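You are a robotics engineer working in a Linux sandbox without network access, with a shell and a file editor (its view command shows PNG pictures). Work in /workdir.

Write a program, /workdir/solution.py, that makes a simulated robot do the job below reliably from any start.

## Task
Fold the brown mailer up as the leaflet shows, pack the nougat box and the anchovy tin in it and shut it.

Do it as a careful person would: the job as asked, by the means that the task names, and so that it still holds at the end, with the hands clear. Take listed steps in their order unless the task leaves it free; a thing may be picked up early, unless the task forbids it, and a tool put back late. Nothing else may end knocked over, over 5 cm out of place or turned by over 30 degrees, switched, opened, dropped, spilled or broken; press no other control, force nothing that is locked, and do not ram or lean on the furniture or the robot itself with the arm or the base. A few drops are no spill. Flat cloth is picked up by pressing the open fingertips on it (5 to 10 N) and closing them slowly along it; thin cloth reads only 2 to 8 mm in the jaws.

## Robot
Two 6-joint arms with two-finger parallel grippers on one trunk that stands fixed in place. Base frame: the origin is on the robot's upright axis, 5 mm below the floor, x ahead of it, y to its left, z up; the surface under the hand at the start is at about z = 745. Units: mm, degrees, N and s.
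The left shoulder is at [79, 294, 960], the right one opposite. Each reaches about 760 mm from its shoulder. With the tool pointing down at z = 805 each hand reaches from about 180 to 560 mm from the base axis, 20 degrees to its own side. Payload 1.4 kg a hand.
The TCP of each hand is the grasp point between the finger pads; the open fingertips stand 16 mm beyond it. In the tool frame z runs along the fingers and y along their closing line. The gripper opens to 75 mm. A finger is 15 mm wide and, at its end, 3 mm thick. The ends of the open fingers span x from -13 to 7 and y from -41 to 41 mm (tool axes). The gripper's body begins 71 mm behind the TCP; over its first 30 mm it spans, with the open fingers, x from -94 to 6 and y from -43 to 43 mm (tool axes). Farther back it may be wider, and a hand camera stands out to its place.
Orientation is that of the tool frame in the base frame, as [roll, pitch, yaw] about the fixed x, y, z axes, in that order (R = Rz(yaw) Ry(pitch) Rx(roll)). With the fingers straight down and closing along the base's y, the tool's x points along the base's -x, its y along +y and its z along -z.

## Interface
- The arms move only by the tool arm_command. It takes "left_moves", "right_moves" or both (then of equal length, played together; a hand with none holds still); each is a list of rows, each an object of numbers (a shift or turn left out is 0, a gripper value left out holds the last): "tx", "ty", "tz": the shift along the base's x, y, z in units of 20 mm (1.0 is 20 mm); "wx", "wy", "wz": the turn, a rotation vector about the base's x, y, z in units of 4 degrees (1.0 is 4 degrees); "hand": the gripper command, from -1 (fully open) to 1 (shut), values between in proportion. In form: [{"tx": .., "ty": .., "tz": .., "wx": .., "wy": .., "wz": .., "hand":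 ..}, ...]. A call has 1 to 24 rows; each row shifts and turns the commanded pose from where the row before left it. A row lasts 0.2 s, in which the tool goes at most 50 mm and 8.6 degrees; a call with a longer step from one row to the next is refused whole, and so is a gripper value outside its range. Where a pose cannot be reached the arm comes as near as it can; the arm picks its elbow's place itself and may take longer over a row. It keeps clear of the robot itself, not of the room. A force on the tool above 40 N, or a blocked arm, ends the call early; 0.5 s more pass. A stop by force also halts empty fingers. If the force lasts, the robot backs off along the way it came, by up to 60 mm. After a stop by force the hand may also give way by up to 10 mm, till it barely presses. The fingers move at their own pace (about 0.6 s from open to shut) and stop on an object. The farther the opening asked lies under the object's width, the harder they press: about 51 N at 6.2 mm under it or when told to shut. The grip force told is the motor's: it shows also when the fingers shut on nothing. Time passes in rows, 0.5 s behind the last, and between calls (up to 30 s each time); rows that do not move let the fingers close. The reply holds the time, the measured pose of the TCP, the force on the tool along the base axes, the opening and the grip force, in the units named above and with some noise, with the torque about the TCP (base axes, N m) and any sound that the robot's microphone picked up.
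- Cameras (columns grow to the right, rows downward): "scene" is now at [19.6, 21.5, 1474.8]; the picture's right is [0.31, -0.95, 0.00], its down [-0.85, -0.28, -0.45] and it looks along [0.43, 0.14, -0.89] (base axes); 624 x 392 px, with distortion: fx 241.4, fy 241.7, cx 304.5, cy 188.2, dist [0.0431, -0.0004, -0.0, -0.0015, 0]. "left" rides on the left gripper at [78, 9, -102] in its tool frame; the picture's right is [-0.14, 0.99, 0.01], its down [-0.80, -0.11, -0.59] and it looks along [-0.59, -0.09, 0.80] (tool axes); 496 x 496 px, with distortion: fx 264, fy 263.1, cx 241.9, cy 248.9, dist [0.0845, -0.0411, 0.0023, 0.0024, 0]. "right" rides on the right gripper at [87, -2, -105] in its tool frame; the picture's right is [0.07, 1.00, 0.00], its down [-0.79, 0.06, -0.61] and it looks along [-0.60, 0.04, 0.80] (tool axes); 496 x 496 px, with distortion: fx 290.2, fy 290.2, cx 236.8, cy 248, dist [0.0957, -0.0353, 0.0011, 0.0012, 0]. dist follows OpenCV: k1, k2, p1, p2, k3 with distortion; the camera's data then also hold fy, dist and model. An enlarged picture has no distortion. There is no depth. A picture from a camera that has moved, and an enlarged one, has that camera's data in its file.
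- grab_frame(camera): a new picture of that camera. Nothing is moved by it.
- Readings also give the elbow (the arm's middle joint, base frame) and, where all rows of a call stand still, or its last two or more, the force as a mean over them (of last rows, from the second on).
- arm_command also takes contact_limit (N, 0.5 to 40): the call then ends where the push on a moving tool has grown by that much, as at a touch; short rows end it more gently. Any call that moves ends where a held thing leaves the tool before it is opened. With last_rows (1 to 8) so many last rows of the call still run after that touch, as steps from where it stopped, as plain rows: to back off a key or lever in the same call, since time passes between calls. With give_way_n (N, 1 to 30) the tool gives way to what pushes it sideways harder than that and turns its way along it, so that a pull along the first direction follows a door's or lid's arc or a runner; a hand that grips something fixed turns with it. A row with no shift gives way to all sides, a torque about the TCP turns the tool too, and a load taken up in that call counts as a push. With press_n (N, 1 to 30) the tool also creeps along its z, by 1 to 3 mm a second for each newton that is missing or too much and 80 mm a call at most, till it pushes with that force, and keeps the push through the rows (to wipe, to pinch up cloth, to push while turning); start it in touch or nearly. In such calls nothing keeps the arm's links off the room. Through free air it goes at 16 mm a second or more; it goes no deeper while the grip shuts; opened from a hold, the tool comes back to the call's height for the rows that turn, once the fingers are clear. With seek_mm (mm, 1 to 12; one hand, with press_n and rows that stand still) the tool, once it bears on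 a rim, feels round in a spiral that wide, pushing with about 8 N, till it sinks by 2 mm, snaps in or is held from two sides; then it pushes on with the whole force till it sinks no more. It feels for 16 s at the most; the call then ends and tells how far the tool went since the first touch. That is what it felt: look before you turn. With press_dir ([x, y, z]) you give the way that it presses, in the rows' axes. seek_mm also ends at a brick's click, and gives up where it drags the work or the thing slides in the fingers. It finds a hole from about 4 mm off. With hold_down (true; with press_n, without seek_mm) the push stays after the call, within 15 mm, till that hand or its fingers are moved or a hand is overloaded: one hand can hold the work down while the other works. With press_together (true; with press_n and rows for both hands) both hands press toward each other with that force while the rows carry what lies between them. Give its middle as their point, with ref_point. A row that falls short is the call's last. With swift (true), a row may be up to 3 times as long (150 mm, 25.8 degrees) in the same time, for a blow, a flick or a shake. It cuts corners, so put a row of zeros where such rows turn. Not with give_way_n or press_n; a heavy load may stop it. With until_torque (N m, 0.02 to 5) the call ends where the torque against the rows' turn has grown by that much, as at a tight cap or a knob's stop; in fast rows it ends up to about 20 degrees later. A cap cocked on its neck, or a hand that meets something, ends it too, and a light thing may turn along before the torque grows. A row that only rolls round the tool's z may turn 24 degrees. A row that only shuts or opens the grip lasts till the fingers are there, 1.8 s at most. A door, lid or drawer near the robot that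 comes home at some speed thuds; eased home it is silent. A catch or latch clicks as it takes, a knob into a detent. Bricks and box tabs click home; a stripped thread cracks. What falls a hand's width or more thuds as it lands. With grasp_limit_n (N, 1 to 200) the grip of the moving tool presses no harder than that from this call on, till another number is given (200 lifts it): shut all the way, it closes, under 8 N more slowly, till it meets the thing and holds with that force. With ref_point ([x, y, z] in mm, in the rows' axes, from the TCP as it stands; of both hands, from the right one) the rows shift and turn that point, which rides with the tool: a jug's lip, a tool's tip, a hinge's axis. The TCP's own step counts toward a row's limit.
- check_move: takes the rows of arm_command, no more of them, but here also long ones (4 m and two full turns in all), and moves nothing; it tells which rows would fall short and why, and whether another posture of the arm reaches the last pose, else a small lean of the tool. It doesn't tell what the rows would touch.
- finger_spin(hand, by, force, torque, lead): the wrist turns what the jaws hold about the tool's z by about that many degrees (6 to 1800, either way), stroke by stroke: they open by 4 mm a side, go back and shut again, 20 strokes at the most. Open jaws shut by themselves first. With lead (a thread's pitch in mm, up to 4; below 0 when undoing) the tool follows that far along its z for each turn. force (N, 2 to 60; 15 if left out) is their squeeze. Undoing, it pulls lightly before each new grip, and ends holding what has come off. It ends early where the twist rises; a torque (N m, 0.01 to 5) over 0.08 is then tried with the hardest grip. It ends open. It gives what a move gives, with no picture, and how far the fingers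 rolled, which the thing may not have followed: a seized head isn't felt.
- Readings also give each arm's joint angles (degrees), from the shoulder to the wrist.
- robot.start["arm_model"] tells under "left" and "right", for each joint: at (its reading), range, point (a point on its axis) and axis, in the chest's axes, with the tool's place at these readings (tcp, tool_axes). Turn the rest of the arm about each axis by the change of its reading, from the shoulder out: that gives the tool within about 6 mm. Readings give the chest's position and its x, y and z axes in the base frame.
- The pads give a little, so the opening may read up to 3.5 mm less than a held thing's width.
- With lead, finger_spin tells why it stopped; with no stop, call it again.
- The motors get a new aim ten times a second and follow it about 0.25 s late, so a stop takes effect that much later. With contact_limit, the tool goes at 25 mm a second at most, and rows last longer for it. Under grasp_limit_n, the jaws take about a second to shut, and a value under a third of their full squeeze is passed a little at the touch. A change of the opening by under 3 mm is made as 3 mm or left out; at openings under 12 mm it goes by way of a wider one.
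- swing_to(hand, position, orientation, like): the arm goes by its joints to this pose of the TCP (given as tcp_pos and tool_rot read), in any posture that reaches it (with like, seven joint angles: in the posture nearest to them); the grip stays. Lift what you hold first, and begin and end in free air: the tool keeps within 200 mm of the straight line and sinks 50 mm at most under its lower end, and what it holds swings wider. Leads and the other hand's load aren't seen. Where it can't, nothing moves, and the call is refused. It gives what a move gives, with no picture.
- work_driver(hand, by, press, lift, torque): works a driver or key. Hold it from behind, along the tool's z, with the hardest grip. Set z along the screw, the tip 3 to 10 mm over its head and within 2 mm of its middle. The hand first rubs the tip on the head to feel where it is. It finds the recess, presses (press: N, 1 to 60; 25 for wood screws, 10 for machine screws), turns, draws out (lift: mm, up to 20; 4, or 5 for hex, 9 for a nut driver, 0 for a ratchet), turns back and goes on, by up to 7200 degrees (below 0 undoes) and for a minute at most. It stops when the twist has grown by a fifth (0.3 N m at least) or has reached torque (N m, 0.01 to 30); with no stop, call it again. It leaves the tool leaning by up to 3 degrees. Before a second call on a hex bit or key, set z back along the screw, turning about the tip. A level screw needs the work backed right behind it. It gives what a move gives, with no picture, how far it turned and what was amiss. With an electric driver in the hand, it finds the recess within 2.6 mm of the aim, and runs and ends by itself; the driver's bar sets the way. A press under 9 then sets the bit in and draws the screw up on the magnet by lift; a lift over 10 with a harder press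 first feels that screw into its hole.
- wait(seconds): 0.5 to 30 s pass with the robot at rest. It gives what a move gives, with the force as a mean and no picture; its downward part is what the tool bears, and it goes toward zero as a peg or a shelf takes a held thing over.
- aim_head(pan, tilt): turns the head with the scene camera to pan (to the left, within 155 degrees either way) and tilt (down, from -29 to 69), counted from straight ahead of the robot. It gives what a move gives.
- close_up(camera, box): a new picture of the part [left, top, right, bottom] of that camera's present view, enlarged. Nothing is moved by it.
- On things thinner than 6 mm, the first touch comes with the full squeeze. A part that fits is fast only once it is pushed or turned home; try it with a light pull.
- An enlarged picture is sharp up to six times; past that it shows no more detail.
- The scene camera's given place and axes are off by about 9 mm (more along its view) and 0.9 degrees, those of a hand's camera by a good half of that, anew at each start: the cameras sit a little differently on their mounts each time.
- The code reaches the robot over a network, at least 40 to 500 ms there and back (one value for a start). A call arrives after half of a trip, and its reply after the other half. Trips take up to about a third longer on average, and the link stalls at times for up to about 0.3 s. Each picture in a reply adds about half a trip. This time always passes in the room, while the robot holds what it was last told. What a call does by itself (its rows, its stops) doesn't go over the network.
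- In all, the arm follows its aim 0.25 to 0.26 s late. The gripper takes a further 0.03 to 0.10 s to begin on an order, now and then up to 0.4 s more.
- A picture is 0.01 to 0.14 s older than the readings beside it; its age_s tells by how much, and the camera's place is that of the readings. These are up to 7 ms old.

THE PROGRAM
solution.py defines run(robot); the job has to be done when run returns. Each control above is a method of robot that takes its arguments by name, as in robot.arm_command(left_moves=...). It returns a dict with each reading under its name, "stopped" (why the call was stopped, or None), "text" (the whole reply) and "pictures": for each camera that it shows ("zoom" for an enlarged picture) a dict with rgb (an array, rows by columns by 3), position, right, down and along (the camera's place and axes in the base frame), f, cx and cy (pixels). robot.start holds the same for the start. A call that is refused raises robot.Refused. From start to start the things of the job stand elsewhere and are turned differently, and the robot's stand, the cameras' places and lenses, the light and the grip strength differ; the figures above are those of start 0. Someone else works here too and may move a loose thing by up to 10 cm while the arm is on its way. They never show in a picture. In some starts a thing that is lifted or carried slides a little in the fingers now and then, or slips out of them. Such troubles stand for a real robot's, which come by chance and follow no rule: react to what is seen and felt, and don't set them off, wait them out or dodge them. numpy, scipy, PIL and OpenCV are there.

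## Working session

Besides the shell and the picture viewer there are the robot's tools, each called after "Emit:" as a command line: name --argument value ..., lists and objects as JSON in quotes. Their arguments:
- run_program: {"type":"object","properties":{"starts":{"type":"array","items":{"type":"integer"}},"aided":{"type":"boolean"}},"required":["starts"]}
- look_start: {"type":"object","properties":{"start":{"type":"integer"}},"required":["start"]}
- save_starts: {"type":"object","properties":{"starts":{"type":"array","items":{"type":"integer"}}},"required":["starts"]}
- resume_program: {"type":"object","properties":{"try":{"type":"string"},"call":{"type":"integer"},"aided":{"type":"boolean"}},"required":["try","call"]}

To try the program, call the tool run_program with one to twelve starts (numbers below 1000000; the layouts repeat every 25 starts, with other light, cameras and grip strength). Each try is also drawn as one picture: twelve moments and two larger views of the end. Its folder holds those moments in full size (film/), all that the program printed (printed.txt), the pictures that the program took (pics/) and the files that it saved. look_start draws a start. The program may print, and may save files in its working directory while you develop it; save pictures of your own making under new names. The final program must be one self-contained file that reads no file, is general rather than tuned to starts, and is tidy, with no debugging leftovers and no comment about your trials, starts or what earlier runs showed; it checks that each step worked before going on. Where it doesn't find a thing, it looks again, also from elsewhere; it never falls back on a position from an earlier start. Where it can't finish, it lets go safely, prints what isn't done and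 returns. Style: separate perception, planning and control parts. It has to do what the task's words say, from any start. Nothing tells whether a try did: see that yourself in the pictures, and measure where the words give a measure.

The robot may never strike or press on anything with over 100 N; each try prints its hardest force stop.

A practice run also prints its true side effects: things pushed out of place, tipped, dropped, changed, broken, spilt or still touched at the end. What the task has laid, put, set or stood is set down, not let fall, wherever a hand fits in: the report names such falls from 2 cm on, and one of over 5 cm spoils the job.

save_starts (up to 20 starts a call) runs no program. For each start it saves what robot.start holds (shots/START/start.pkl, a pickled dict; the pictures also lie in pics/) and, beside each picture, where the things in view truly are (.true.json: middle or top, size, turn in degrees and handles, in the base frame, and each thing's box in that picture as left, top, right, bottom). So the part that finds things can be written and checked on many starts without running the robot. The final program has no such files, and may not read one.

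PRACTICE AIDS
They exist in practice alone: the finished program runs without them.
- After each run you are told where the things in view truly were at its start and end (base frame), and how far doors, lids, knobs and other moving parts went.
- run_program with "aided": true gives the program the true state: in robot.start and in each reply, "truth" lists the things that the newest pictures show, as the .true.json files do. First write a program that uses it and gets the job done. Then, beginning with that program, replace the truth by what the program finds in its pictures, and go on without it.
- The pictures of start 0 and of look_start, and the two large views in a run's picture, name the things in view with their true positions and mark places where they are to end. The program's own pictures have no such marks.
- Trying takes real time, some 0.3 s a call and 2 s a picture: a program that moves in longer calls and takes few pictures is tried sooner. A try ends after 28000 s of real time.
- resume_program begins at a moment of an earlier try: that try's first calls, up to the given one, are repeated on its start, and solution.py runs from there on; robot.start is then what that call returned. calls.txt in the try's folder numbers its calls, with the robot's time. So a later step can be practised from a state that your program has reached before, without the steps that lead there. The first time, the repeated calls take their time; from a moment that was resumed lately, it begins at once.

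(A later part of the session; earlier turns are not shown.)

```bash
cd /workdir && wc -l src/* && cat src/e_hands.py
```

```text
  311 src/a_geometry.py
  513 src/b_perception.py
  286 src/c_planning.py
  174 src/d_control.py
  419 src/e_hands.py
  313 src/f_job.py
 2016 total
# ======================================================================================
# Control: what the hands do to the mailer and the goods
# ======================================================================================

CREASE_SET = 0.58  # a crease that is held bent for some seconds keeps this share of the bend


class Hands:
    """The single operations. Each starts from the mailer as last seen and leaves it as it is expected to be."""

    def __init__(self, body):
        self.body = body
        self.left, self.right = self.body.arms["left"], self.body.arms["right"]
        self.mailer = None

    @property
    def tabs_home(self):
        """Whether both tabs of the side that was rolled last have clicked into their slots."""
        return self.body.clicks >= 2

    # --- Basic moves

    def travel(self, arm, way, height=150):
        """Waypoints through free air to a pose, passing over the work at this height or more."""
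        level = self.mailer.centre[2] + height
        return [replace(arm.aloft(arm.goal, level), speed=35), replace(arm.aloft(way, level), speed=40, by_joints=True),
                replace(way, speed=30)]

    def rest(self, *arms):
        away = [arm for arm in arms or (self.left, self.right) if np.linalg.norm(arm.goal.p - READY[arm.hand]) > 1]
        if away:
            self.body.move({arm: self.travel(arm, Way(READY[arm.hand], DOWN), 200) for arm in away})
        for arm in away:
            if arm.astray:
                self.body.swing(arm, READY[arm.hand])

    def stand_aside(self, *arms):
        """Takes the hands out of each other's way and out of the head's view of the table."""
        self.body.move({arm: [replace(arm.aloft(arm.goal, READY[arm.hand][2] - 20), speed=35), aside(arm.hand)]
                        for arm in arms or (self.left, self.right)})

    def in_turn(self, action):
        """Does something with each hand, the less loaded first. One that is held up tries again after the other."""
        waiting = sorted((self.left, self.right), key=lambda arm: np.linalg.norm(arm.load))
        for arm in waiting * 3:
            with suppress(Trouble):
                if arm in waiting:
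                    action(arm)
                    waiting.remove(arm)

    def withdraw(self, arm):
        """Lets go of whatever the hand holds or presses, and draws it back."""
        here = arm.aloft(arm.here, 0)
        arm.move(replace(here, rows=3, **SLACK), Way(width=min(75, arm.opening + 14 * (arm.opening > 1.5)), rows=4),
                 arm.aloft(here.back(70, speed=10), 0))
        self.rest(arm)
        self.stand_aside(arm)

    def expect(self, angles):
        self.mailer = self.mailer.folded(angles)

    def press(self, arm, way, force):
        """Presses the fingertips down, and no harder than it takes for the force to be felt."""
        arm.move(*self.travel(arm, way.above(15)), replace(way, speed=6), Way(force=-0.7 * force * Z, rows=4))
        arm.move(Way(force=-min(force, 1.75 * force - arm.felt[2]) * Z, rows=2))

    def lift_off(self, arm):
        arm.move(Way(rows=4, **SLACK), arm.goal.above(15, speed=8))

    def take(self, arm, grip, opening=55, approach=45):
        """Closes the jaws on a panel's faces."""
        way = grip.way(self.mailer, width=opening, **SLACK)
        arm.move(way.back(approach), replace(way, speed=12), Way(width=0, rows=5), Way(rows=3), grasp_limit_n=35)
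        if not 0.8 < arm.opening < 9:
            raise Trouble(f"the jaws missed the {grip.panel}")

    def carry(self, arm, grip, state, **load):
        """Takes a gripped panel along to another state of the mailer."""
        state = self.mailer.folded(state) if isinstance(state, dict) else state
        arm.move(*grip.path(self.mailer, state, arm.load[:3], **load))
        self.mailer = state

    def let_go(self, arm, opening=40, retreat=45):
        arm.move(Way(rows=3, **SLACK), Way(width=opening, rows=3), Way(), arm.goal.back(retreat, speed=15))

    def pry_up(self, arm, name, goal, along=0.0):
        """Raises a flat flap off the table by rocking the spanning jaws about the finger at its crease."""
        span = Span.across(self.mailer, name, along)
        down = span.way(-3, 75, width=75)
        angle = self.mailer.angles[name]
        arm.move(*self.travel(arm, down.above(12 + span.depth * sin(angle))), Way(), replace(down, speed=4),
                 span.way(-3, 75, 22, 3, rows=3), Way())
        while angle < goal:
            arm.move(span.way(-3, span.depth * cos(angle) + 4, 24, 3 if angle < 5 else 0, width=0), Way(rows=8), grasp_limit_n=12)
            opening = arm.opening
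            stroke = min(13 + 1.2 * angle, 55)
            arm.move(*span.swing(-3, stroke, opening, 24, stroke / 16))
            self.body.wait(4)
            self.note(f"stroke {opening} {self.body.readings[arm.hand+'_grip_force']}", arm, 1)
            slipped = arm.opening < opening - 15
            arm.move(span.way(stroke, 72, 16, width=72, rows=3), Way())
            if slipped:
                break
            angle += 0.9 * (CREASE_SET * (angle + stroke + 3) - angle)
            arm.move(*span.swing(stroke, -3, 72, 16))
        arm.move(Way(rows=3, **SLACK), arm.goal.back(8, speed=4), arm.goal.back(65, speed=20))
        self.expect({name: angle})

    def push_round(self, arm, push, goal, tool=None, dwell=6, most=22):
        """Pushes a panel round to an angle, as hard as it takes, and holds it there for the crease to set."""
        effort, ahead = np.zeros(3), push.angle_of(arm.goal.p)
        for _ in range(50):
            angle = push.angle_of(arm.here.p)
            lag = push.lag(arm.here.p, ahead)
            effort = np.clip(effort + np.clip(0.17 * (lag - np.clip(lag, -1, 1) * (0, 1.5, 1.5)), -1.5, 1.5), -3, (most, 3, 3))
            ahead = min(ahead + 12, angle + 20, goal)
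            arm.move(Way(push.at(ahead), tool and tool(ahead), push.frame(ahead) @ effort, rows=2))
            angle > 125 and self.trace(f"{angle:.0f}/{effort[0]:.0f}")
            dwell -= angle > goal - 5 or effort[0] == most
            if dwell < 0:
                break
        self.note("pushed", arm, 1)
        rest = CREASE_SET * angle
        arm.move(*[Way(push.at(a), tool and tool(a), max(0, a - rest) / (angle - rest) * push.frame(a) @ effort)
                   for a in np.linspace(angle, rest - 8, 10)])

    def drag(self, paths, goal):
        """Slides and turns the flat blank under two fingertips."""
        plans = dict(zip((self.left, self.right), paths))
        self.body.move({arm: self.travel(arm, ways[0].above(15, **SLACK), 80) for arm, ways in plans.items()})
        self.body.move({arm: [replace(ways[0], speed=5, **SLACK), Way(force=-7 * Z, rows=3)] for arm, ways in plans.items()})
        self.body.follow({arm: ways + ways[-1:] * 2 for arm, ways in plans.items()}, most=vec(4, 4, 0))
        self.note(f"drag {(paths[0][0].p-self.mailer.centre)@self.mailer.axes} to {goal.centre[:2]} {goal.yaw:.0f}", self.left), self.note(f"drag {(paths[1][0].p-self.mailer.centre)@self.mailer.axes}", self.right)
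        self.body.move({arm: [replace(arm.aloft(arm.here, 0), rows=3, **SLACK), arm.aloft(arm.here, goal.centre[2] + 30)]
                        for arm in plans})
        self.mailer = goal

    # --- The folds

    def push_front_wall(self):
        """Slides a fingertip under the pried wall and folds it well past upright, since it springs back."""
        arm, axes = self.right, self.mailer.axes
        push = Push.on(self.mailer, "front wall", (-30, -102))

        def tool(angle):
            return axes @ rot(np.interp(angle, (60, 150), (58, 28)) * X) @ rot(-22 * Y) @ DOWN

        self.hold_base(self.left, (-25, 15), 35)
        outside = Way(self.mailer.at(-30, -135, 0), tool(0), width=0)
        arm.move(*self.travel(arm, outside.above(25), 120), replace(outside, speed=5),
                 Way(self.mailer.at(-30, -98, 0), force=-1.5 * Z, speed=5), Way(rows=2), Way(push.at(18), speed=4, **SLACK))
        self.push_round(arm, push, 162, tool, most=14)
        arm.move(arm.goal.back(60))
        self.lift_off(self.left)
        self.expect({"front wall": 90, "left front ear": -38, "right front ear": -38})

    def hold_base(self, arm, point, lean, pitch=20):
        self.press(arm, Way(self.mailer.at(*point, CARD / 2), rot(-SIDE[arm.hand] * lean * X) @ rot(-pitch * Y) @ DOWN, width=0), 24)

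    def lift_lid(self):
        """Takes the tuck flap and pulls the lid up taut, which starts the back wall's crease."""
        arm = self.left
        self.expect({"tuck": self.mailer.angles["tuck"] + 10})
        grip = Grip("tuck", (0, 247), -60, -1)
        arm.move(*self.travel(arm, grip.way(self.mailer).back(45), 70))
        self.take(arm, grip, 45)
        for wall, lid, tuck, pull, pause in ((8, 2, 33, 6, 0), (45, 15, 5, 7, 3), (80, 15, -15, 7, 5), (48, 8, -8, 0, 0)):
            along = self.mailer.axes @ vec(0, cos(wall + lid + 15), sin(wall + lid + 15))
            self.carry(arm, grip, {"back wall": wall, "lid": lid, "tuck": tuck}, force=pull * along)
            if pause:
                self.body.wait(pause)
        self.let_go(arm, retreat=75)

    def push_back_wall(self):
        """Folds the back wall well past upright from behind, since it springs back."""
        arm, axes = self.left, self.mailer.axes
        push = Push.on(self.mailer, "back wall", (-10, 109))
        from_behind = axes @ rot(-58 * X) @ rot(-22 * Y) @ DOWN
        start = Way(push.at(max(45, self.mailer.angles["back wall"] - 10)) + 15 * axes[:, 1], from_behind, width=0)
        behind = replace(start, p=self.mailer.at(-10, 260, 60))
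        over = behind.above(110, R=rot(25 * axes[:, 0]) @ start.R)
        arm.move(*self.travel(arm, over, 230), behind, replace(start, speed=15))
        self.push_round(arm, push, 162, dwell=7, most=20)
        self.note("sprung", arm, 2)
        arm.move(behind, over)
        self.expect({"back wall": 87, "lid": -44, "tuck": 0, "left back ear": -35, "right back ear": -35})

    def raise_back_wall(self):
        self.hold_base(self.right, (-15, -13), 18)
        if self.mailer.angles["back wall"] < 35:
            self.lift_lid()
            self.note("lifted", self.left, 2)
        self.push_back_wall()
        self.lift_off(self.right)

    def shift(self, stages):
        """Slides the mailer over the table by its front wall, which is set upright by that."""
        arm, grip = self.left, Grip("front wall", (-25, -85), 80, 1)
        arm.move(*self.travel(arm, grip.way(self.mailer, width=50).back(60), 210))
        self.take(arm, grip)
        if self.mailer.spread:
            self.carry(arm, grip, {"front wall": 92})
        for stage in stages:
            self.carry(arm, grip, replace(stage, angles=self.mailer.angles))
        self.let_go(arm)

    def fold_ear(self, side, end):
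        arm, name = self.body.arms[side], f"{side} {end} ear"
        push = Push.on(self.mailer, name, (-126 * SIDE[side], 67 if end == "back" else -64))

        def tool(angle):
            pitch = np.interp(angle, (0, 100), (17, 0)) if end == "back" else 0
            return rot(25 * unit(np.cross(push.onward(max(angle, 90)), Z))) @ tilted(side, 0, pitch, 75)

        first = self.mailer.angles[name] - 22
        outside = Way(push.at(first, 1.75) + 5 * Z, tool(first), width=0, speed=12)
        arm.move(*self.travel(arm, outside.back(110), 120), Way(), outside, Way(push.at(first - 4), speed=8))
        self.push_round(arm, push, 146, tool, dwell=5, most=6)
        arm.move(arm.goal.back(75, speed=15))
        self.expect({name: 86})

    def fold_ears(self, side, ends):
        holder = self.body.arms[OTHER[side]]
        self.hold_base(holder, (15 * SIDE[side], 5), 20, 28)
        for end in ends:
            self.fold_ear(side, end)
        self.lift_off(holder)

    def astride(self, arm, y, z, pitch=30):
        """A pose with the jaws astride the hand's own side of the box."""
        return Way(self.mailer.at(-90.5 * SIDE[arm.hand], y, z), self.mailer.axes @ rot(90 * Z) @ rot(-pitch * Y) @ DOWN)

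    def clamp(self, arm, way, force):
        over = way.above(self.mailer.centre[2] + 75 - way.p[2], width=45)
        arm.move(*self.travel(arm, over), Way(), replace(way, speed=12), Way(width=22, rows=2), Way(width=0, rows=6), Way(rows=4),
                 grasp_limit_n=force)

    def draw_back_wall(self, arm):
        """Draws the back wall upright by its ear, as the lid's weight makes it sag."""
        hinge, upright = self.mailer.at(*PANELS["back wall"].crease), self.astride(arm, 29, 18, 36)
        turns = [rot((wall - 90) * self.mailer.axes[:, 0]) for wall in np.linspace(self.mailer.angles["back wall"], 89, 8)]
        ways = [Way(hinge + turn @ (upright.p - hinge), turn @ upright.R) for turn in turns]
        self.clamp(arm, ways[0], 35)
        arm.move(Way(force=-10 * Z, rows=3), *ways)
        self.body.wait(5)
        self.note("upright", arm, 1)
        self.let_go(arm, 30, 70)
        self.expect({"back wall": 88})

    def roll_side(self, side):
        """Raises an outer wall, rolls the inner wall over the ears and squeezes its tabs into their slots."""
        arm, mailer = self.body.arms[side], self.mailer
        holder = self.body.arms[OTHER[side]]
        out = mailer.axes @ PANELS[f"{side} outer wall"].outward
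        axis = np.cross(out, Z)

        def outer_finger(u, z, lean, width=0, inward=0, down=0, torque=0, **details):
            turn = rot(-lean * axis)
            return Way(mailer.centre + u * out + z * Z - turn @ out * width / 2, turn @ rot((mailer.yaw + 90) * Z) @ rot(-22 * Y) @ DOWN,
                       -inward * out - down * Z, torque * axis, width, **{"speed": 5, "turn": 4, **details})

        def polar(radius, angle, force=0):
            return outer_finger(93.2 + radius * cos(angle), radius * sin(angle), 58, 0, force * sin(angle), -force * cos(angle), speed=8)

        flat, held = mailer.angles[f"{side} outer wall"] < 30, self.astride(holder, 8, 12)
        self.clamp(holder, held, 35)
        self.body.clicks = 0
        self.note("clamped", holder, 1)
        if flat:
            self.body.move({holder: [held.above(34, speed=5)], arm: self.travel(arm, polar(155, 4), 120)})
            self.note("lifted", arm, 1)
            arm.move(polar(105, 6))
        holder.move(replace(held, speed=5), Way(force=-10 * Z, rows=3))
        if flat:
            arm.move(polar(102, 15, 0.5), polar(93, 40, 1), polar(82, 65, 1.5), polar(74, 84, 1.5), Way(rows=15), polar(74, 50))
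        else:
            arm.move(*self.travel(arm, polar(110, 20), 120))
        arm.move(polar(48, 35), polar(48, 65, 0.5), polar(48, 82, 1.5))
        self.note("outer", arm, 2)
        arm.follow([outer_finger(104, 47, 58, width, 1) for width in (15, 24, 32, 39, 46)], grasp_limit_n=40)
        arm.follow([outer_finger(103, 48, lean, 46, 0, 2 * cos(lean), 0.04) for lean in (48, 38, 28, 18, 8, 0)])
        self.note("over", arm, 1)
        arm.follow([outer_finger(98, z, 0, 46, 0.5, 3, 0.04) for z in (42, 35, 28, 21, 18)])
        self.note("down", arm, 1)
        for widths in ((38, 30, 22, 15), (26, 20, 15), (26, 20, 15)):
            if not self.tabs_home:
                arm.follow([outer_finger(96, 17, 0, width, 1) for width in widths], grasp_limit_n=45)
                self.note("shut", arm, 1)
                arm.move(Way(width=0), Way(rows=12))
                self.note("squeezed", arm, 1)
                self.wipe_down(arm)
        self.let_go(arm, 30, 70)
        self.note("free", arm, 1)
        self.let_go(holder, 30, 80)
        self.expect(on_side(side, ROLLED))

    def wipe_down(self, arm):
        """Wipes a rolled side down between the pads, with a light grip, till both its tabs have clicked."""
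        way = arm.here
        arm.move(Way(rows=4), grasp_limit_n=9)
        if arm.squeeze > 20 and not self.tabs_home:
            arm.move(Way(width=arm.opening + 5), Way(rows=5), Way(width=0), Way(rows=9), grasp_limit_n=9)
            self.note(f"regrip {arm.squeeze}", arm, 1)
        for depth, force in ((4, 6), (9, 12), (13, 16)):
            if not self.tabs_home and arm.opening < 12:
                arm.move(way.above(-depth, force=-force * Z, speed=2), Way(rows=3))
                self.note("seat", arm, 1)
        arm.move(replace(arm.here, rows=3, **SLACK))

    def seat_tabs(self, side):
        arm = self.body.arms[side]
        self.clamp(arm, self.astride(arm, 8, 34), 9)
        self.wipe_down(arm)
        self.let_go(arm, 30, 70)

    def fold_wing(self, side):
        """Folds a wing of the lid well past upright while the other hand holds the box."""
        arm, name = self.body.arms[side], f"{side} lid wing"
        lid, goal = self.mailer.angles["lid"], 155 if self.mailer.angles[name] < 70 else 164

        def finger(wing, give, force=0.0):
            """The wing's edge rides on the finger's flank until it is upright; then the tip wipes it down."""
            turn, shift = self.mailer.folded({name: wing, "lid": lid + give}).placement(name)
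            lean = np.interp(wing, (30, 90), (50, 6))
            R = self.mailer.axes @ rot(90 * Z) @ rot(-40 * Y) @ rot(-lean * SIDE[side] * X) @ DOWN
            if wing <= 90:
                p = turn @ vec(-SIDE[side] * 132, 160, 0) + shift + R @ vec(0, 9 * SIDE[side], np.interp(wing, (50, 90), (24, 18)))
            else:
                p = turn @ vec(-SIDE[side] * 118, 158, -4) + shift
            return Way(p, R, force * turn[:, 2], width=0, speed=8)

        holder, under = self.body.arms[OTHER[side]], finger(-12, 0)
        self.clamp(holder, self.astride(holder, -5, 20), 35)
        holder.move(Way(force=-15 * Z, rows=3))
        arm.move(*self.travel(arm, replace(under, p=under.p - 40 * SIDE[side] * self.mailer.axes[:, 0]), 200), under)
        arm.move(finger(25, 11, 0.5), finger(45, 14, 1), finger(65, 13, 1.5))
        self.note("w65", arm, 1)
        arm.move(finger(90, 6, 2), finger(110, 0, 2.5), finger(130, -8, 2.5), finger(goal, -19, 2.5), Way(rows=20))
        self.note("wend", arm, 1)
        arm.move(finger(140, -18, 1.5), finger(115, -6, 0.5), finger(92, 0), finger(70, 0), finger(70, 0).back(60))
        self.let_go(holder, 30, 70)
        self.expect({name: 90})

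    def fold_tuck(self, goal=120):
        arm = self.left
        grip = Grip("tuck", (0, 247), -60, -1)
        self.hold_base(self.right, (0, -15), 12)
        arm.move(*self.travel(arm, grip.way(self.mailer, width=45).back(45), 200))
        self.take(arm, grip, 45)
        wall = self.mailer.angles["back wall"]
        self.carry(arm, grip, {"lid": 108 - goal - wall, "tuck": goal})
        self.body.wait(5)
        self.note("tucked", arm, 2)
        self.carry(arm, grip, {"lid": 30 - wall, "tuck": CREASE_SET * goal})
        self.let_go(arm, 30, 60)
        self.lift_off(self.right)

    def shut(self):
        """One hand brings the lid down while the other bends the tuck in behind the front wall."""
        left, right, mailer = self.left, self.right, self.mailer
        wall, tuck = mailer.angles["back wall"], min(mailer.angles["tuck"], 80)
        from_front = mailer.axes @ rot(58 * X) @ rot(-22 * Y) @ DOWN

        def on_lid(rise, force=0.0):
            turn, shift = mailer.folded({"lid": rise - wall}).placement("lid")
            R = mailer.axes @ rot(-np.interp(rise, (60, 130), (58, 32)) * X) @ rot(-22 * Y) @ DOWN
            return Way(turn @ vec(0, np.interp(rise, (45, 138), (200, 180)), -4) + shift, R, force * turn[:, 2], width=0, speed=5)

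        def on_tuck(rise, bend, force=0.0):
            turn, shift = mailer.folded({"lid": rise - wall, "tuck": bend}).placement("tuck")
            return Way(turn @ vec(0, 252, -4) + shift, from_front, force * turn[:, 2], width=0, speed=5)

        start = min(wall + mailer.angles["lid"], 138)
        first, stop = on_lid(start - 15), Way(mailer.at(0, -60, 45), from_front, width=0, speed=5)
        left.move(*self.travel(left, replace(first, p=first.p + 45 * mailer.axes[:, 1]), 200), first)
        if start < 115:
            right.move(*self.travel(right, stop.back(25)), stop)
        left.move(*(on_lid(rise, 1) for rise in np.linspace(start, 138, 10)), Way(rows=3))
        self.note("lid138", left, 1)
        if np.linalg.norm(left.here.p - left.goal.p) > 11:
            left.move(on_lid(138, 4), Way(rows=10), on_lid(138, 1.5))
            self.note("lid138", left, 1)
        beside = on_tuck(138, tuck - 25).back(30, speed=15)
        right.move(*([stop.back(70, speed=15), beside] if start < 115 else self.travel(right, beside)))
        for bend in (tuck, 85, 100, 112):
            right.move(on_tuck(138, bend, (bend - tuck) / 20), Way())
        self.note("tuck112", right, 1)
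        for rise in (145, 152, 159):
            self.body.move({left: [on_lid(rise, 2), Way()], right: [on_tuck(rise, 112, 2), Way()]})
        self.note("both159", right, 1)
        right.move(on_tuck(159, 80), on_tuck(159, 80).back(40))
        for rise, force in ((170, 2), (180, 3), (180, 6), (180, 10)):
            left.move(on_lid(rise, force), Way(rows=8))
            self.note(f"home{rise}", left, 1)
        gap = (left.here.p - left.goal.p)[2]
        left.move(Way(rows=4, **SLACK), on_lid(165), on_lid(135), on_lid(135).back(40, speed=15))
        self.expect({"lid": 91, "tuck": 89})
        return gap < 3

    # --- The goods

    def pick(self, arm, way, lift):
        arm.move(way.above(25, width=75), Way(rows=2), replace(way, speed=8), Way(width=0), Way(rows=8), grasp_limit_n=10)
        self.note("picked", arm, 1)
        if 36 < arm.opening < 55:
            arm.move(replace(lift, speed=8), Way(rows=2))
        if not 36 < arm.opening < 55:
            raise Trouble("the jaws do not hold the packet")

    def put(self, arm, way):
        width = arm.opening
        if width < 36:
            raise Trouble("the packet has slipped out of the jaws")
        arm.move(way.above(14, speed=9))
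        arm.follow([way.above(z, **SLACK) for z in (14, 13, 12, 11, 7, 3, 0, -2, -3, -3)])
        self.note("placed", arm, 1)
        arm.move(Way(rows=3, **SLACK), Way(width=min(75, width + 12), rows=3), Way(), replace(arm.aloft(way, way.p[2] + 70), speed=12))
```

```bash
cd /workdir && cat src/f_job.py
```

```text
# ======================================================================================
# The job
# ======================================================================================

class Job:
    """Takes the steps in the leaflet's order, and looks after each operation whether it has worked."""

    def __init__(self, robot):
        self.body = Body(robot)
        self.eyes, self.hands = Eyes(self.body), Hands(self.body)
        self.mailer = self.table = self.stations = None
        self.packets = {}
        self.locked = set(CREASES)  # the creases that cannot have changed

    @property
    def models(self):
        return [arm.model for arm in self.body.arms.values()]

    def steps(self):
        return [("find the mailer and calibrate the arms on it", self.get_bearings),
                ("make room for the work", self.make_room),
                ("lay the blank straight", self.lay_straight),
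                ("raise the front wall", self.raise_front_wall),
                ("raise the back wall", self.raise_back_wall),
                ("fold in the ears", self.fold_ears),
                ("roll in the right side", lambda: self.roll_in("right")),
                ("roll in the left side", lambda: self.roll_in("left")),
                ("fold the lid's wings", self.fold_wings),
                ("fold the tuck flap", self.fold_tuck),
                ("pack the nougat box", lambda: self.pack("nougat box")),
                ("pack the anchovy tin", lambda: self.pack("anchovy tin")),
                ("shut the lid", self.shut)]

    def achieve(self, done, operation, tries=3, at=None, mishap=None):
        """Repeats an operation, at a station if it needs one, till its result is seen."""
        reason = "it did not take"
        for _ in range(tries):
            if done():
                return
            if at:
                self.move_to(at)
            try:
                operation()
                self.hands.rest()
            except Trouble as trouble:
                reason = str(trouble)
                self.hands.trace(f"TROUBLE {str(trouble)[:90]}\n")
                self.hands.in_turn(self.hands.withdraw)
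            self.look(mishap)
        if not done():
            raise Trouble(reason)

    # --- Looking

    def look(self, mishap=None):
        """Finds the mailer's state, starting from what is expected, from what was before and from a likely mishap."""
        before, expected = self.mailer, self.hands.mailer
        guesses = [expected, before] + ([before.folded(mishap)] if mishap else [])
        moved = [name for name in CREASES if abs(expected.angles[name] - before.angles[name]) > 8 and name not in self.locked]

        def find(margin):
            picture = CardPicture(self.eyes.zoom(np.vstack(before.outlines() + expected.outlines()), margin), expected, self.table)
            seen, support = track(picture, guesses, moved, self.locked)
            self.seen(seen, support, picture)
            return seen if support > 0.7 else None

        self.mailer = self.hands.mailer = find(25) or self.search(lambda _: find(110), "mailer")

    def angle(self, *creases):
        return sum(self.mailer.angles[name] for name in creases)

    def stands_at(self, station, distance, turn):
        return np.linalg.norm(self.mailer.centre - station.centre) < distance and abs(wrap(self.mailer.yaw - station.yaw)) < turn

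    def search(self, find, what):
        """Looks for something with the hands out of the way: straight ahead, and failing that with the head turned."""
        self.hands.stand_aside()
        found = find(self.eyes.whole())
        for pan, tilt in ((30, 55), (-25, 55), (5, 50)):
            if found is None:
                self.eyes.aim(pan, tilt)
                found = find(self.eyes.whole())
                self.eyes.aim()
                self.eyes.whole()
        if found is None:
            raise Trouble(f"the {what} is not to be seen")
        return found

    def spot(self, name, near):
        """The packet as a close view shows it near some place, or None."""
        inside = np.all(abs((near.foot - self.mailer.centre) @ self.mailer.axes)[:2] < (85, 50)) and not self.mailer.spread
        foot = packed_place(self.mailer, name).foot if inside else near.foot
        return find_packet(self.eyes.zoom(near.rim, 50), name, foot, (260, 260), 1.5)

    def find_packet(self, name):
        def find(view):
            return next(filter(None, (self.spot(name, rough) for rough in packet_candidates(view, name, self.table))), None)

        self.packets[name] = self.search(find, name)

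    def find_blank(self):
        def find(view):
            rough = find_blank(view)
            return rough and self.eyes.level_on(rough)

        self.mailer = self.hands.mailer = self.search(find, "mailer")

    # --- Getting ready

    def calibrate_arm(self, arm):
        """Fits an arm's model to its camera's pictures of the blank. Tells whether enough of them agree."""
        sightings = []
        for way in viewpoints(arm.hand, self.mailer):
            with suppress(Trouble):
                arm.move(replace(arm.aloft(way, self.mailer.centre[2] + 70), speed=40, by_joints=True))
            sightings.append(self.eyes.sighting(arm))
            if len(sightings) == 3:
                arm.model, _ = calibrate(arm.model, sightings, self.mailer)
        self.hands.rest(arm)
        self.hands.stand_aside()
        for _ in range(2):
            arm.model, misfits = calibrate(arm.model, sightings, self.mailer)
        self.hands.trace(f"cal {arm.hand} {misfits} {arm.model.offsets} {arm.model.shift}\n")
        return np.sum(misfits < 3) >= 8

    def get_bearings(self):
        self.eyes.aim()
        self.hands.in_turn(lambda arm: self.body.swing(arm, vec(215, 400 * SIDE[arm.hand], 960)))
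        self.find_blank()
        for arm in self.body.arms.values():
            for _ in range(3):
                blank = self.mailer
                calibrated = self.calibrate_arm(arm)
                self.look()
                if calibrated and self.stands_at(blank, 3, 1):
                    break
            else:
                raise Trouble(f"the {arm.hand} hand's pictures do not agree")
        shift = np.mean([model.shift for model in self.models], axis=0)
        for model in self.models:
            model.shift -= shift
        self.eyes.mount[:3] -= shift @ self.eyes.frame.R
        self.mailer.centre -= shift

    def make_room(self):
        """Maps the table, plans where the mailer is to stand and moves the packets out of its way."""
        halves = [vec(490, y, self.mailer.centre[2]) + rectangle(620, 620) for y in (-300, 340)]
        self.table = Table([self.eyes.zoom(half) for half in halves], self.mailer)
        for name in WARES:
            self.find_packet(name)
        self.table.clear_of(self.packets.values())
        self.stations = Stations(self.table, self.mailer)
        self.hands.trace(f"stations {[s.centre[:2].tolist() for s in vars(self.stations).values()]}\n")
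        room = workspace(self.table, self.mailer, self.stations)
        for name in WARES:
            self.achieve(lambda: self.table.lookup(room, self.packets[name].rim).min() > 5, lambda: self.park(name, room))

    def park(self, name, room):
        packet, others = self.packets[name], [other for other in self.packets.values() if other.name != name]
        for place in parking_places(self.table, room, packet, others):
            if self.choose_grasp(packet, place)[0] > min(5, self.choose_grasp(packet, packet)[0] - 3):
                return self.carry(name, place)
        raise Trouble(f"there is no place for the {name}")

    def drag_toward(self, goal):
        most = 60 / max(60, abs(wrap(goal.yaw - self.mailer.yaw)))
        for share in (1, 0.7, 0.4, 0.2):
            stage = self.mailer.toward(goal, share * most)
            paths = drag_paths(self.models, self.table, self.mailer, stage)
            if paths:
                return self.hands.drag(paths, stage)
        raise Trouble("the blank is out of reach")

    def lay_straight(self):
        """Turns the blank, drag by drag, till its lid points to the left, where both hands reach its walls."""
        turning, walls = self.stations.turning, self.stations.walls

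        def goal():
            if self.stands_at(walls, np.inf, 15):
                return walls
            return turning if self.stands_at(turning, 35, 360) else replace(turning, yaw=self.mailer.yaw)

        self.achieve(lambda: self.stands_at(walls, 15, 6), lambda: self.drag_toward(goal()), 14)

    # --- The goods

    def choose_grasp(self, start, end):
        return choose_grasp(self.models, self.table, start, end)

    def hover_over(self, name, place):
        """Brings a hand over a packet, which its camera then places exactly. Gives the grasp for it."""
        for _ in range(4):
            packet = self.packets[name]
            worth, grasp = self.choose_grasp(packet, place)
            if worth == -np.inf:
                raise Trouble(f"the {name} is out of reach")
            arm = self.body.arms[grasp.hand]
            self.hands.stand_aside(self.body.arms[OTHER[grasp.hand]])
            arm.move(*self.hands.travel(arm, grasp.way(packet, 0, width=75).above(45), 200))
            seen = find_packet(self.eyes.from_hand(arm), name, packet.foot, (260, 260), 1.5)
            self.saw(packet, seen, grasp, worth)
            if seen is None:
                self.hands.rest()
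                self.find_packet(name)
                continue
            self.packets[name] = seen
            if np.linalg.norm(seen.foot - packet.foot) < 15 and abs(wrap(seen.yaw - packet.yaw, 180)) < 8:
                return grasp
        raise Trouble(f"the {name} does not stay where it is seen")

    def carry(self, name, place):
        """Takes a packet to a place and sets it down. If the way is barred, it goes back where it was."""
        grasp = self.hover_over(name, place)
        arm, packet = self.body.arms[grasp.hand], self.packets[name]
        obstacles = np.vstack([*map(points_along, self.mailer.outlines()),
                               *(other.rim + WARES[other.name].size[2] * Z for other in self.packets.values() if other is not packet)])
        lift, *onward = (arm.aloft(way, 0) for way in grasp.route(packet, place, obstacles))
        self.hands.pick(arm, grasp.way(packet, 0), lift)
        try:
            arm.move(*onward, Way(rows=2))
        except Trouble:
            arm.move(replace(lift, p=vec(*lift.p[:2], arm.here.p[2])))
            self.hands.put(arm, grasp.way(packet, 0))
            raise
        self.hands.note("carried", arm, 1)
        self.hands.put(arm, grasp.way(place, 1))
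        self.hands.rest()
        self.hands.stand_aside()
        seen = self.spot(name, place)
        self.saw(place, seen)
        if seen is None:
            raise Trouble(f"the {name} is not where it was put")
        self.packets[name] = seen

    def pack(self, name):
        def packed():
            offset = abs((self.packets[name].foot - packed_place(self.mailer, name).foot) @ self.mailer.axes)
            return np.all(offset < (76 - WARES[name].size[0] / 2, 12, 1))

        self.achieve(packed, lambda: self.carry(name, packed_place(self.mailer, name)), 5, at=self.stations.packing)

    # --- The mailer

    def move_to(self, station):
        self.achieve(lambda: self.stands_at(station, 16, 6), lambda: self.hands.shift(self.stations.route(self.mailer, station)))

    def raise_front_wall(self):
        hands = self.hands
        self.locked -= set(carried_by("front wall"))
        self.achieve(lambda: self.angle("front wall") > 14, lambda: hands.pry_up(hands.left, "front wall", 26, 35), 4)
        self.achieve(lambda: self.angle("front wall") > 80, hands.push_front_wall)

    def raise_back_wall(self):
        def operation():
            if not self.stands_at(self.stations.walls, 25, 9):
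                hands.shift([self.stations.walls])
            elif self.angle("back wall", "lid", "tuck") < 15 and self.angle("back wall") < 35:
                hands.pry_up(hands.left, "tuck", 26)
            else:
                hands.raise_back_wall()

        hands = self.hands
        self.locked -= {name for name in carried_by("back wall") if "wing" not in name}
        self.achieve(lambda: self.angle("back wall") > 78, operation, 7)

    def fold_ears(self):
        def open_ears(side):
            return [end for end in ("front", "back") if self.angle(f"{side} {end} ear") < 72]

        for side in SIDE:
            self.achieve(lambda: not open_ears(side), lambda: self.hands.fold_ears(side, open_ears(side)), at=self.stations.sides)

    def roll_in(self, side):
        def stands():
            return self.angle(f"{side} outer wall") > 80

        def operation():
            if stands():
                self.hands.seat_tabs(side)
            elif self.angle("back wall") < 84.5:
                self.hands.draw_back_wall(self.hands.left)
            else:
                self.hands.roll_side(side)

        self.locked -= set(carried_by(f"{side} outer wall"))
        self.achieve(lambda: stands() and self.hands.tabs_home, operation, 7, at=self.stations.sides, mishap=on_side(side, HALF_ROLLED))
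        self.mailer = self.hands.mailer = self.mailer.folded(on_side(side, ROLLED))
        self.locked |= set(on_side(side, ROLLED))

    def fold_wings(self):
        for side in SIDE:
            self.locked.remove(f"{side} lid wing")
            self.achieve(lambda: self.angle(f"{side} lid wing") > 86.5, lambda: self.hands.fold_wing(side), at=self.stations.sides)

    def fold_tuck(self):
        self.achieve(lambda: self.angle("tuck") > 55, self.hands.fold_tuck, at=self.stations.packing)

    def shut(self):
        felt_home = [False]
        self.achieve(lambda: felt_home[-1] and self.angle("back wall", "lid") > 171, lambda: felt_home.append(self.hands.shut()),
                     mishap=AJAR)


def run(robot):
    job = Job(robot)
    steps = job.steps()
    for index, (_, step) in enumerate(steps):
        try:
            step()
        except Trouble as trouble:
            print(f"Stopped: {trouble}. Not done: {'; '.join(name for name, _ in steps[index:])}.")
            return
    print("The mailer is folded, packed and shut.")
```

```bash
cd /workdir && cat src/d_control.py; cat dev/clicks.py; cat dev/b.sh dev/o.sh dev/s.sh dev/final.sh
```

```text
# ======================================================================================
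# Control
# ======================================================================================

class Arm:
    """Turns waypoints into command rows that allow for the joints' friction and softness."""

    def __init__(self, body, hand):
        self.body, self.hand, self.model = body, hand, ArmModel(hand)
        self.width = body.readings[f"{hand}_grip_width"]
        self.astray = False  # a move has fallen short, so the commanded pose is in doubt
        self.start_from(*self.read_pose())

    def start_from(self, p, R):
        self.command = (p, R)
        self.aim = inverse(self.hand, p, R)
        self.trend, self.load = np.zeros(6), np.zeros(6)

    def read_pose(self):
        readings = self.body.readings
        return (vec(*readings[f"{self.hand}_tcp_pos"]),
                Rotation.from_euler("xyz", readings[f"{self.hand}_tool_rot"], degrees=True).as_matrix())

    @property
    def joints(self):
        return inverse(self.hand, *self.read_pose())

    @property
    def opening(self):
        return self.body.readings[f"{self.hand}_grip_width"]

    @property
    def squeeze(self):
        return self.body.readings[f"{self.hand}_grip_force"]

    @property
    def felt(self):
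        return self.body.readings[f"{self.hand}_ft_force"]

    @property
    def here(self):
        return Way(*self.model.pose(self.joints))

    @property
    def goal(self):
        return Way(*self.model.pose(self.aim))

    @property
    def sample(self):
        return self.aim, self.load, self.width

    def reach(self, p, R):
        q = self.model.joints(p, R)
        if q is None:
            raise Trouble(f"the {self.hand} hand cannot reach {np.round(p)}")
        return q

    def aloft(self, way, level):
        """The pose raised to a level, and drawn toward the ready pose as far as the arm's reach demands."""
        turn = rotvec(DOWN @ way.R.T)
        for t in np.linspace(0, 1, 41):
            raised = replace(way, p=vec(*(way.p + t * (READY[self.hand] - way.p))[:2], max(level, way.p[2])), R=rot(t * turn) @ way.R)
            if self.model.joints(raised.p, raised.R) is not None:
                return raised
        raise Trouble(f"the {self.hand} hand cannot get above {np.round(way.p)}")

    def samples(self, ways):
        """Joint angles, load and opening for each row along the waypoints."""
        samples = []
        (p0, R0), q0, load0, width0 = self.model.pose(self.aim), self.aim, self.load, self.width
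        for way in ways:
            p, R = p0 if way.p is None else way.p, R0 if way.R is None else way.R
            load = np.r_[load0[:3] if way.force is None else way.force, load0[3:] if way.torque is None else way.torque]
            width = width0 if way.width is None else way.width
            q, turn = q0 if way.p is None else self.reach(p, R), rotvec(R @ R0.T)
            count = max(way.rows, np.linalg.norm(p - p0) / way.speed, np.linalg.norm(turn) / way.turn,
                        way.by_joints * np.linalg.norm(q - q0) / 7)
            count = int(np.ceil(count))
            for t in np.arange(1, count + 1) / count:
                straight = None if way.by_joints else self.model.joints(p0 + t * (p - p0), rot(t * turn) @ R0)
                joints = q0 + t * (q - q0) if straight is None else straight
                samples.append((joints, load0 + t * (load - load0), width0 + t * (width - width0)))
            p0, R0, q0, load0, width0 = p, R, q, load, width
        return samples

    def row(self, q, load, width):
        """The command row that takes the arm on to these joint angles, so that it exerts this load there."""
        self.trend = np.clip(self.trend + (q - self.aim) / 0.12, -1, 1)
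        self.aim, self.load, self.width = q, load, width
        unloaded, give = q + JOINT_FRICTION * self.trend - JOINT_SAG, np.degrees(jacobian(self.hand, q).T @ load / JOINT_STIFFNESS)
        for part in np.linspace(1, 0.5, 11):
            p, R = forward(self.hand, np.clip(unloaded + part * give, JOINT_LOW + 0.7, JOINT_HIGH - 0.7))
            if clear_of_trunk(self.hand, p, R):
                break
        shift, turn = p - self.command[0], rotvec(R @ self.command[1].T)
        share = 1 / max(1, np.linalg.norm(shift) / 49, np.linalg.norm(turn) / 8.4)
        shift, turn = share * shift, share * turn
        self.command = (self.command[0] + shift, rot(turn) @ self.command[1])
        values = (*shift / 20, *turn / 4, np.clip(1 - width / 37.5, -1, 1))
        return dict(zip(("tx", "ty", "tz", "wx", "wy", "wz", "hand"), map(float, values)))

    def move(self, *ways, **options):
        self.body.move({self: ways}, **options)

    def follow(self, ways, **options):
        self.body.follow({self: ways}, **options)


class Body:
    """The robot: its latest readings and its two arms."""

    def __init__(self, robot):
        self.robot, self.readings = robot, robot.start
        self.clicks = 0  # heard since the count was last cleared
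        self.arms = {hand: Arm(self, hand) for hand in SIDE}

    def call(self, control, **arguments):
        try:
            reply = getattr(self.robot, control)(**arguments)
        except self.robot.Refused as refusal:
            raise Trouble(f"{control} was refused: {refusal}") from None
        if "left_tcp_pos" in reply:
            self.readings = reply
        self.clicks += str(reply.get("heard")).count("click")
        return reply

    def wait(self, seconds):
        self.call("wait", seconds=seconds)

    def move(self, plans, **options):
        """Plays the waypoints of one arm or of both together."""
        samples = {arm: arm.samples(ways) for arm, ways in plans.items()}
        while any(samples.values()):
            count = min(24, max(map(len, samples.values())))
            rows = {arm: [(arm.row(*(todo[i] if i < len(todo) else arm.sample)), dict(vars(arm))) for i in range(count)]
                    for arm, todo in samples.items()}
            reply = self.call("arm_command", **{f"{arm.hand}_moves": [row for row, _ in rows[arm]] for arm in rows}, **options)
            cut = re.search(r"(?:stopped in|out of reach.*?) row (\d+)", reply["text"])
            count = int(cut[1]) if cut else count
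            for arm in rows:
                vars(arm).update(rows[arm][count - 1][1])
                del samples[arm][:count]
            if cut or reply["stopped"]:
                self.recover(reply["stopped"])
                samples = {arm: [arm.sample] * 3 + samples.get(arm, []) for arm in self.arms.values()}

    def recover(self, stop):
        """A stop leaves both arms limp where they are. The move may go on only if it was card giving way in the jaws."""
        harmless = "left the tool" in str(stop)
        for arm in self.arms.values():
            arm.astray = True
            if harmless:
                arm.command = arm.read_pose()
            elif stop:
                arm.start_from(*arm.read_pose())
        if not harmless:
            raise Trouble(f"a move was cut short: {stop or 'out of reach'}")

    def follow(self, plans, most=6, **options):
        """Goes from waypoint to waypoint, and pushes harder the more a hand lags behind."""
        efforts = {arm: np.zeros(3) for arm in plans}
        for ways in zip(*plans.values()):
            for arm in plans:
                lag = arm.goal.p - arm.here.p
                efforts[arm] = np.clip(efforts[arm] + np.clip(0.15 * (lag - np.clip(lag, -1, 1)), -1.5, 1.5), -most, most)
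            self.move({arm: [replace(way, force=way.force + efforts[arm])] for arm, way in zip(plans, ways)}, **options)

    def swing(self, arm, p):
        """Swings through free air to a place, which also makes the commanded pose known exactly."""
        self.call("swing_to", hand=arm.hand, position=p.tolist(), orientation=[180, 0, 180])
        arm.start_from(p, DOWN)
        arm.astray = False


import glob,re,sys
for f in sorted(sum((glob.glob(f'runs/{r}_*/out.txt') for r in sys.argv[1:]),[])):
    s=''
    for l in open(f):
        if re.match(r'== [6789] ',l): s+=f' |{l[3]} '
        if 'heard' in l: s+='*'*l.count('click')
        m=re.match(r'\. (shut|squeezed|seat|free|down|regrip) ',l)
        if m:
            s+={'shut':'c','squeezed':'S','seat':'w','free':'f','down':'d','regrip':'R'}[m[1]]
            t=re.search(r' [lr]wt=(\d+)',l)
            if t and m[1] not in('shut','down'): s+=f'({t[1]})'
    print(f[5:-8],s)
#!/bin/bash
# dev/b.sh 'settings' [run start step]
cd /workdir; cat src/*.py dev/harness.py > solution.py; echo "$1" >> solution.py
if [ -n "$2" ]; then python3 - $2 $3 $4 <<'P'
import sys,glob,pickle
d=f'runs/{sys.argv[1]}_start{sys.argv[2]}'; L=pickle.load(open(d+'/log.pkl','rb')); i,e=[(i,e) for i,e in enumerate(L) if e.get('job',(-1,))[0]==int(sys.argv[3])][-1]
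last=int(open(d+'/calls.txt').read().strip().split('\n')[-1].split()[0])
open('solution.py','a').write(f"RESUME={e['job']!r}\n"); print('resume',d[5:],i+1+last-len(L))
P
fi
python3 -m pyflakes solution.py 2>/dev/null | grep -v "redefinition\|multiple"; python3 -c "import solution"
#!/bin/bash
# dev/o.sh run : short digest
for d in /workdir/runs/$1_*; do echo "## ${d##*start} $(grep -c LOOK $d/out.txt) looks; $(grep '^==' $d/out.txt | awk '{printf "%s:%s ", $2, $(NF-1)}')"; grep -E '^(EXC|DONE|TROUBLE|NOTE)' $d/out.txt | grep -v 'heard: click' | cut -c1-170 | head -${2:-8}; done
#!/bin/bash
# dev/s.sh run start firststep laststep [regex]
sed -n "/^== $3 /,/^== $(($4+1)) /p" /workdir/runs/$1_start$2/out.txt | grep -E "${5:-.}" | cut -c1-${W:-170} | head -${N:-60}
#!/bin/bash
# builds the final program
cd /workdir; cat src/*.py | grep -Ev '^\s*(self\.(hands\.)?(note|trace|seen|saw)\(|angle > 125 and|find_packet\.contrast)' > solution.py
python3 dev/lint.py; python3 -c "import solution"; grep -nE 'note\(|trace\(|\.seen\(|\.saw\(|truth|open\(' solution.py; wc -l solution.py
```

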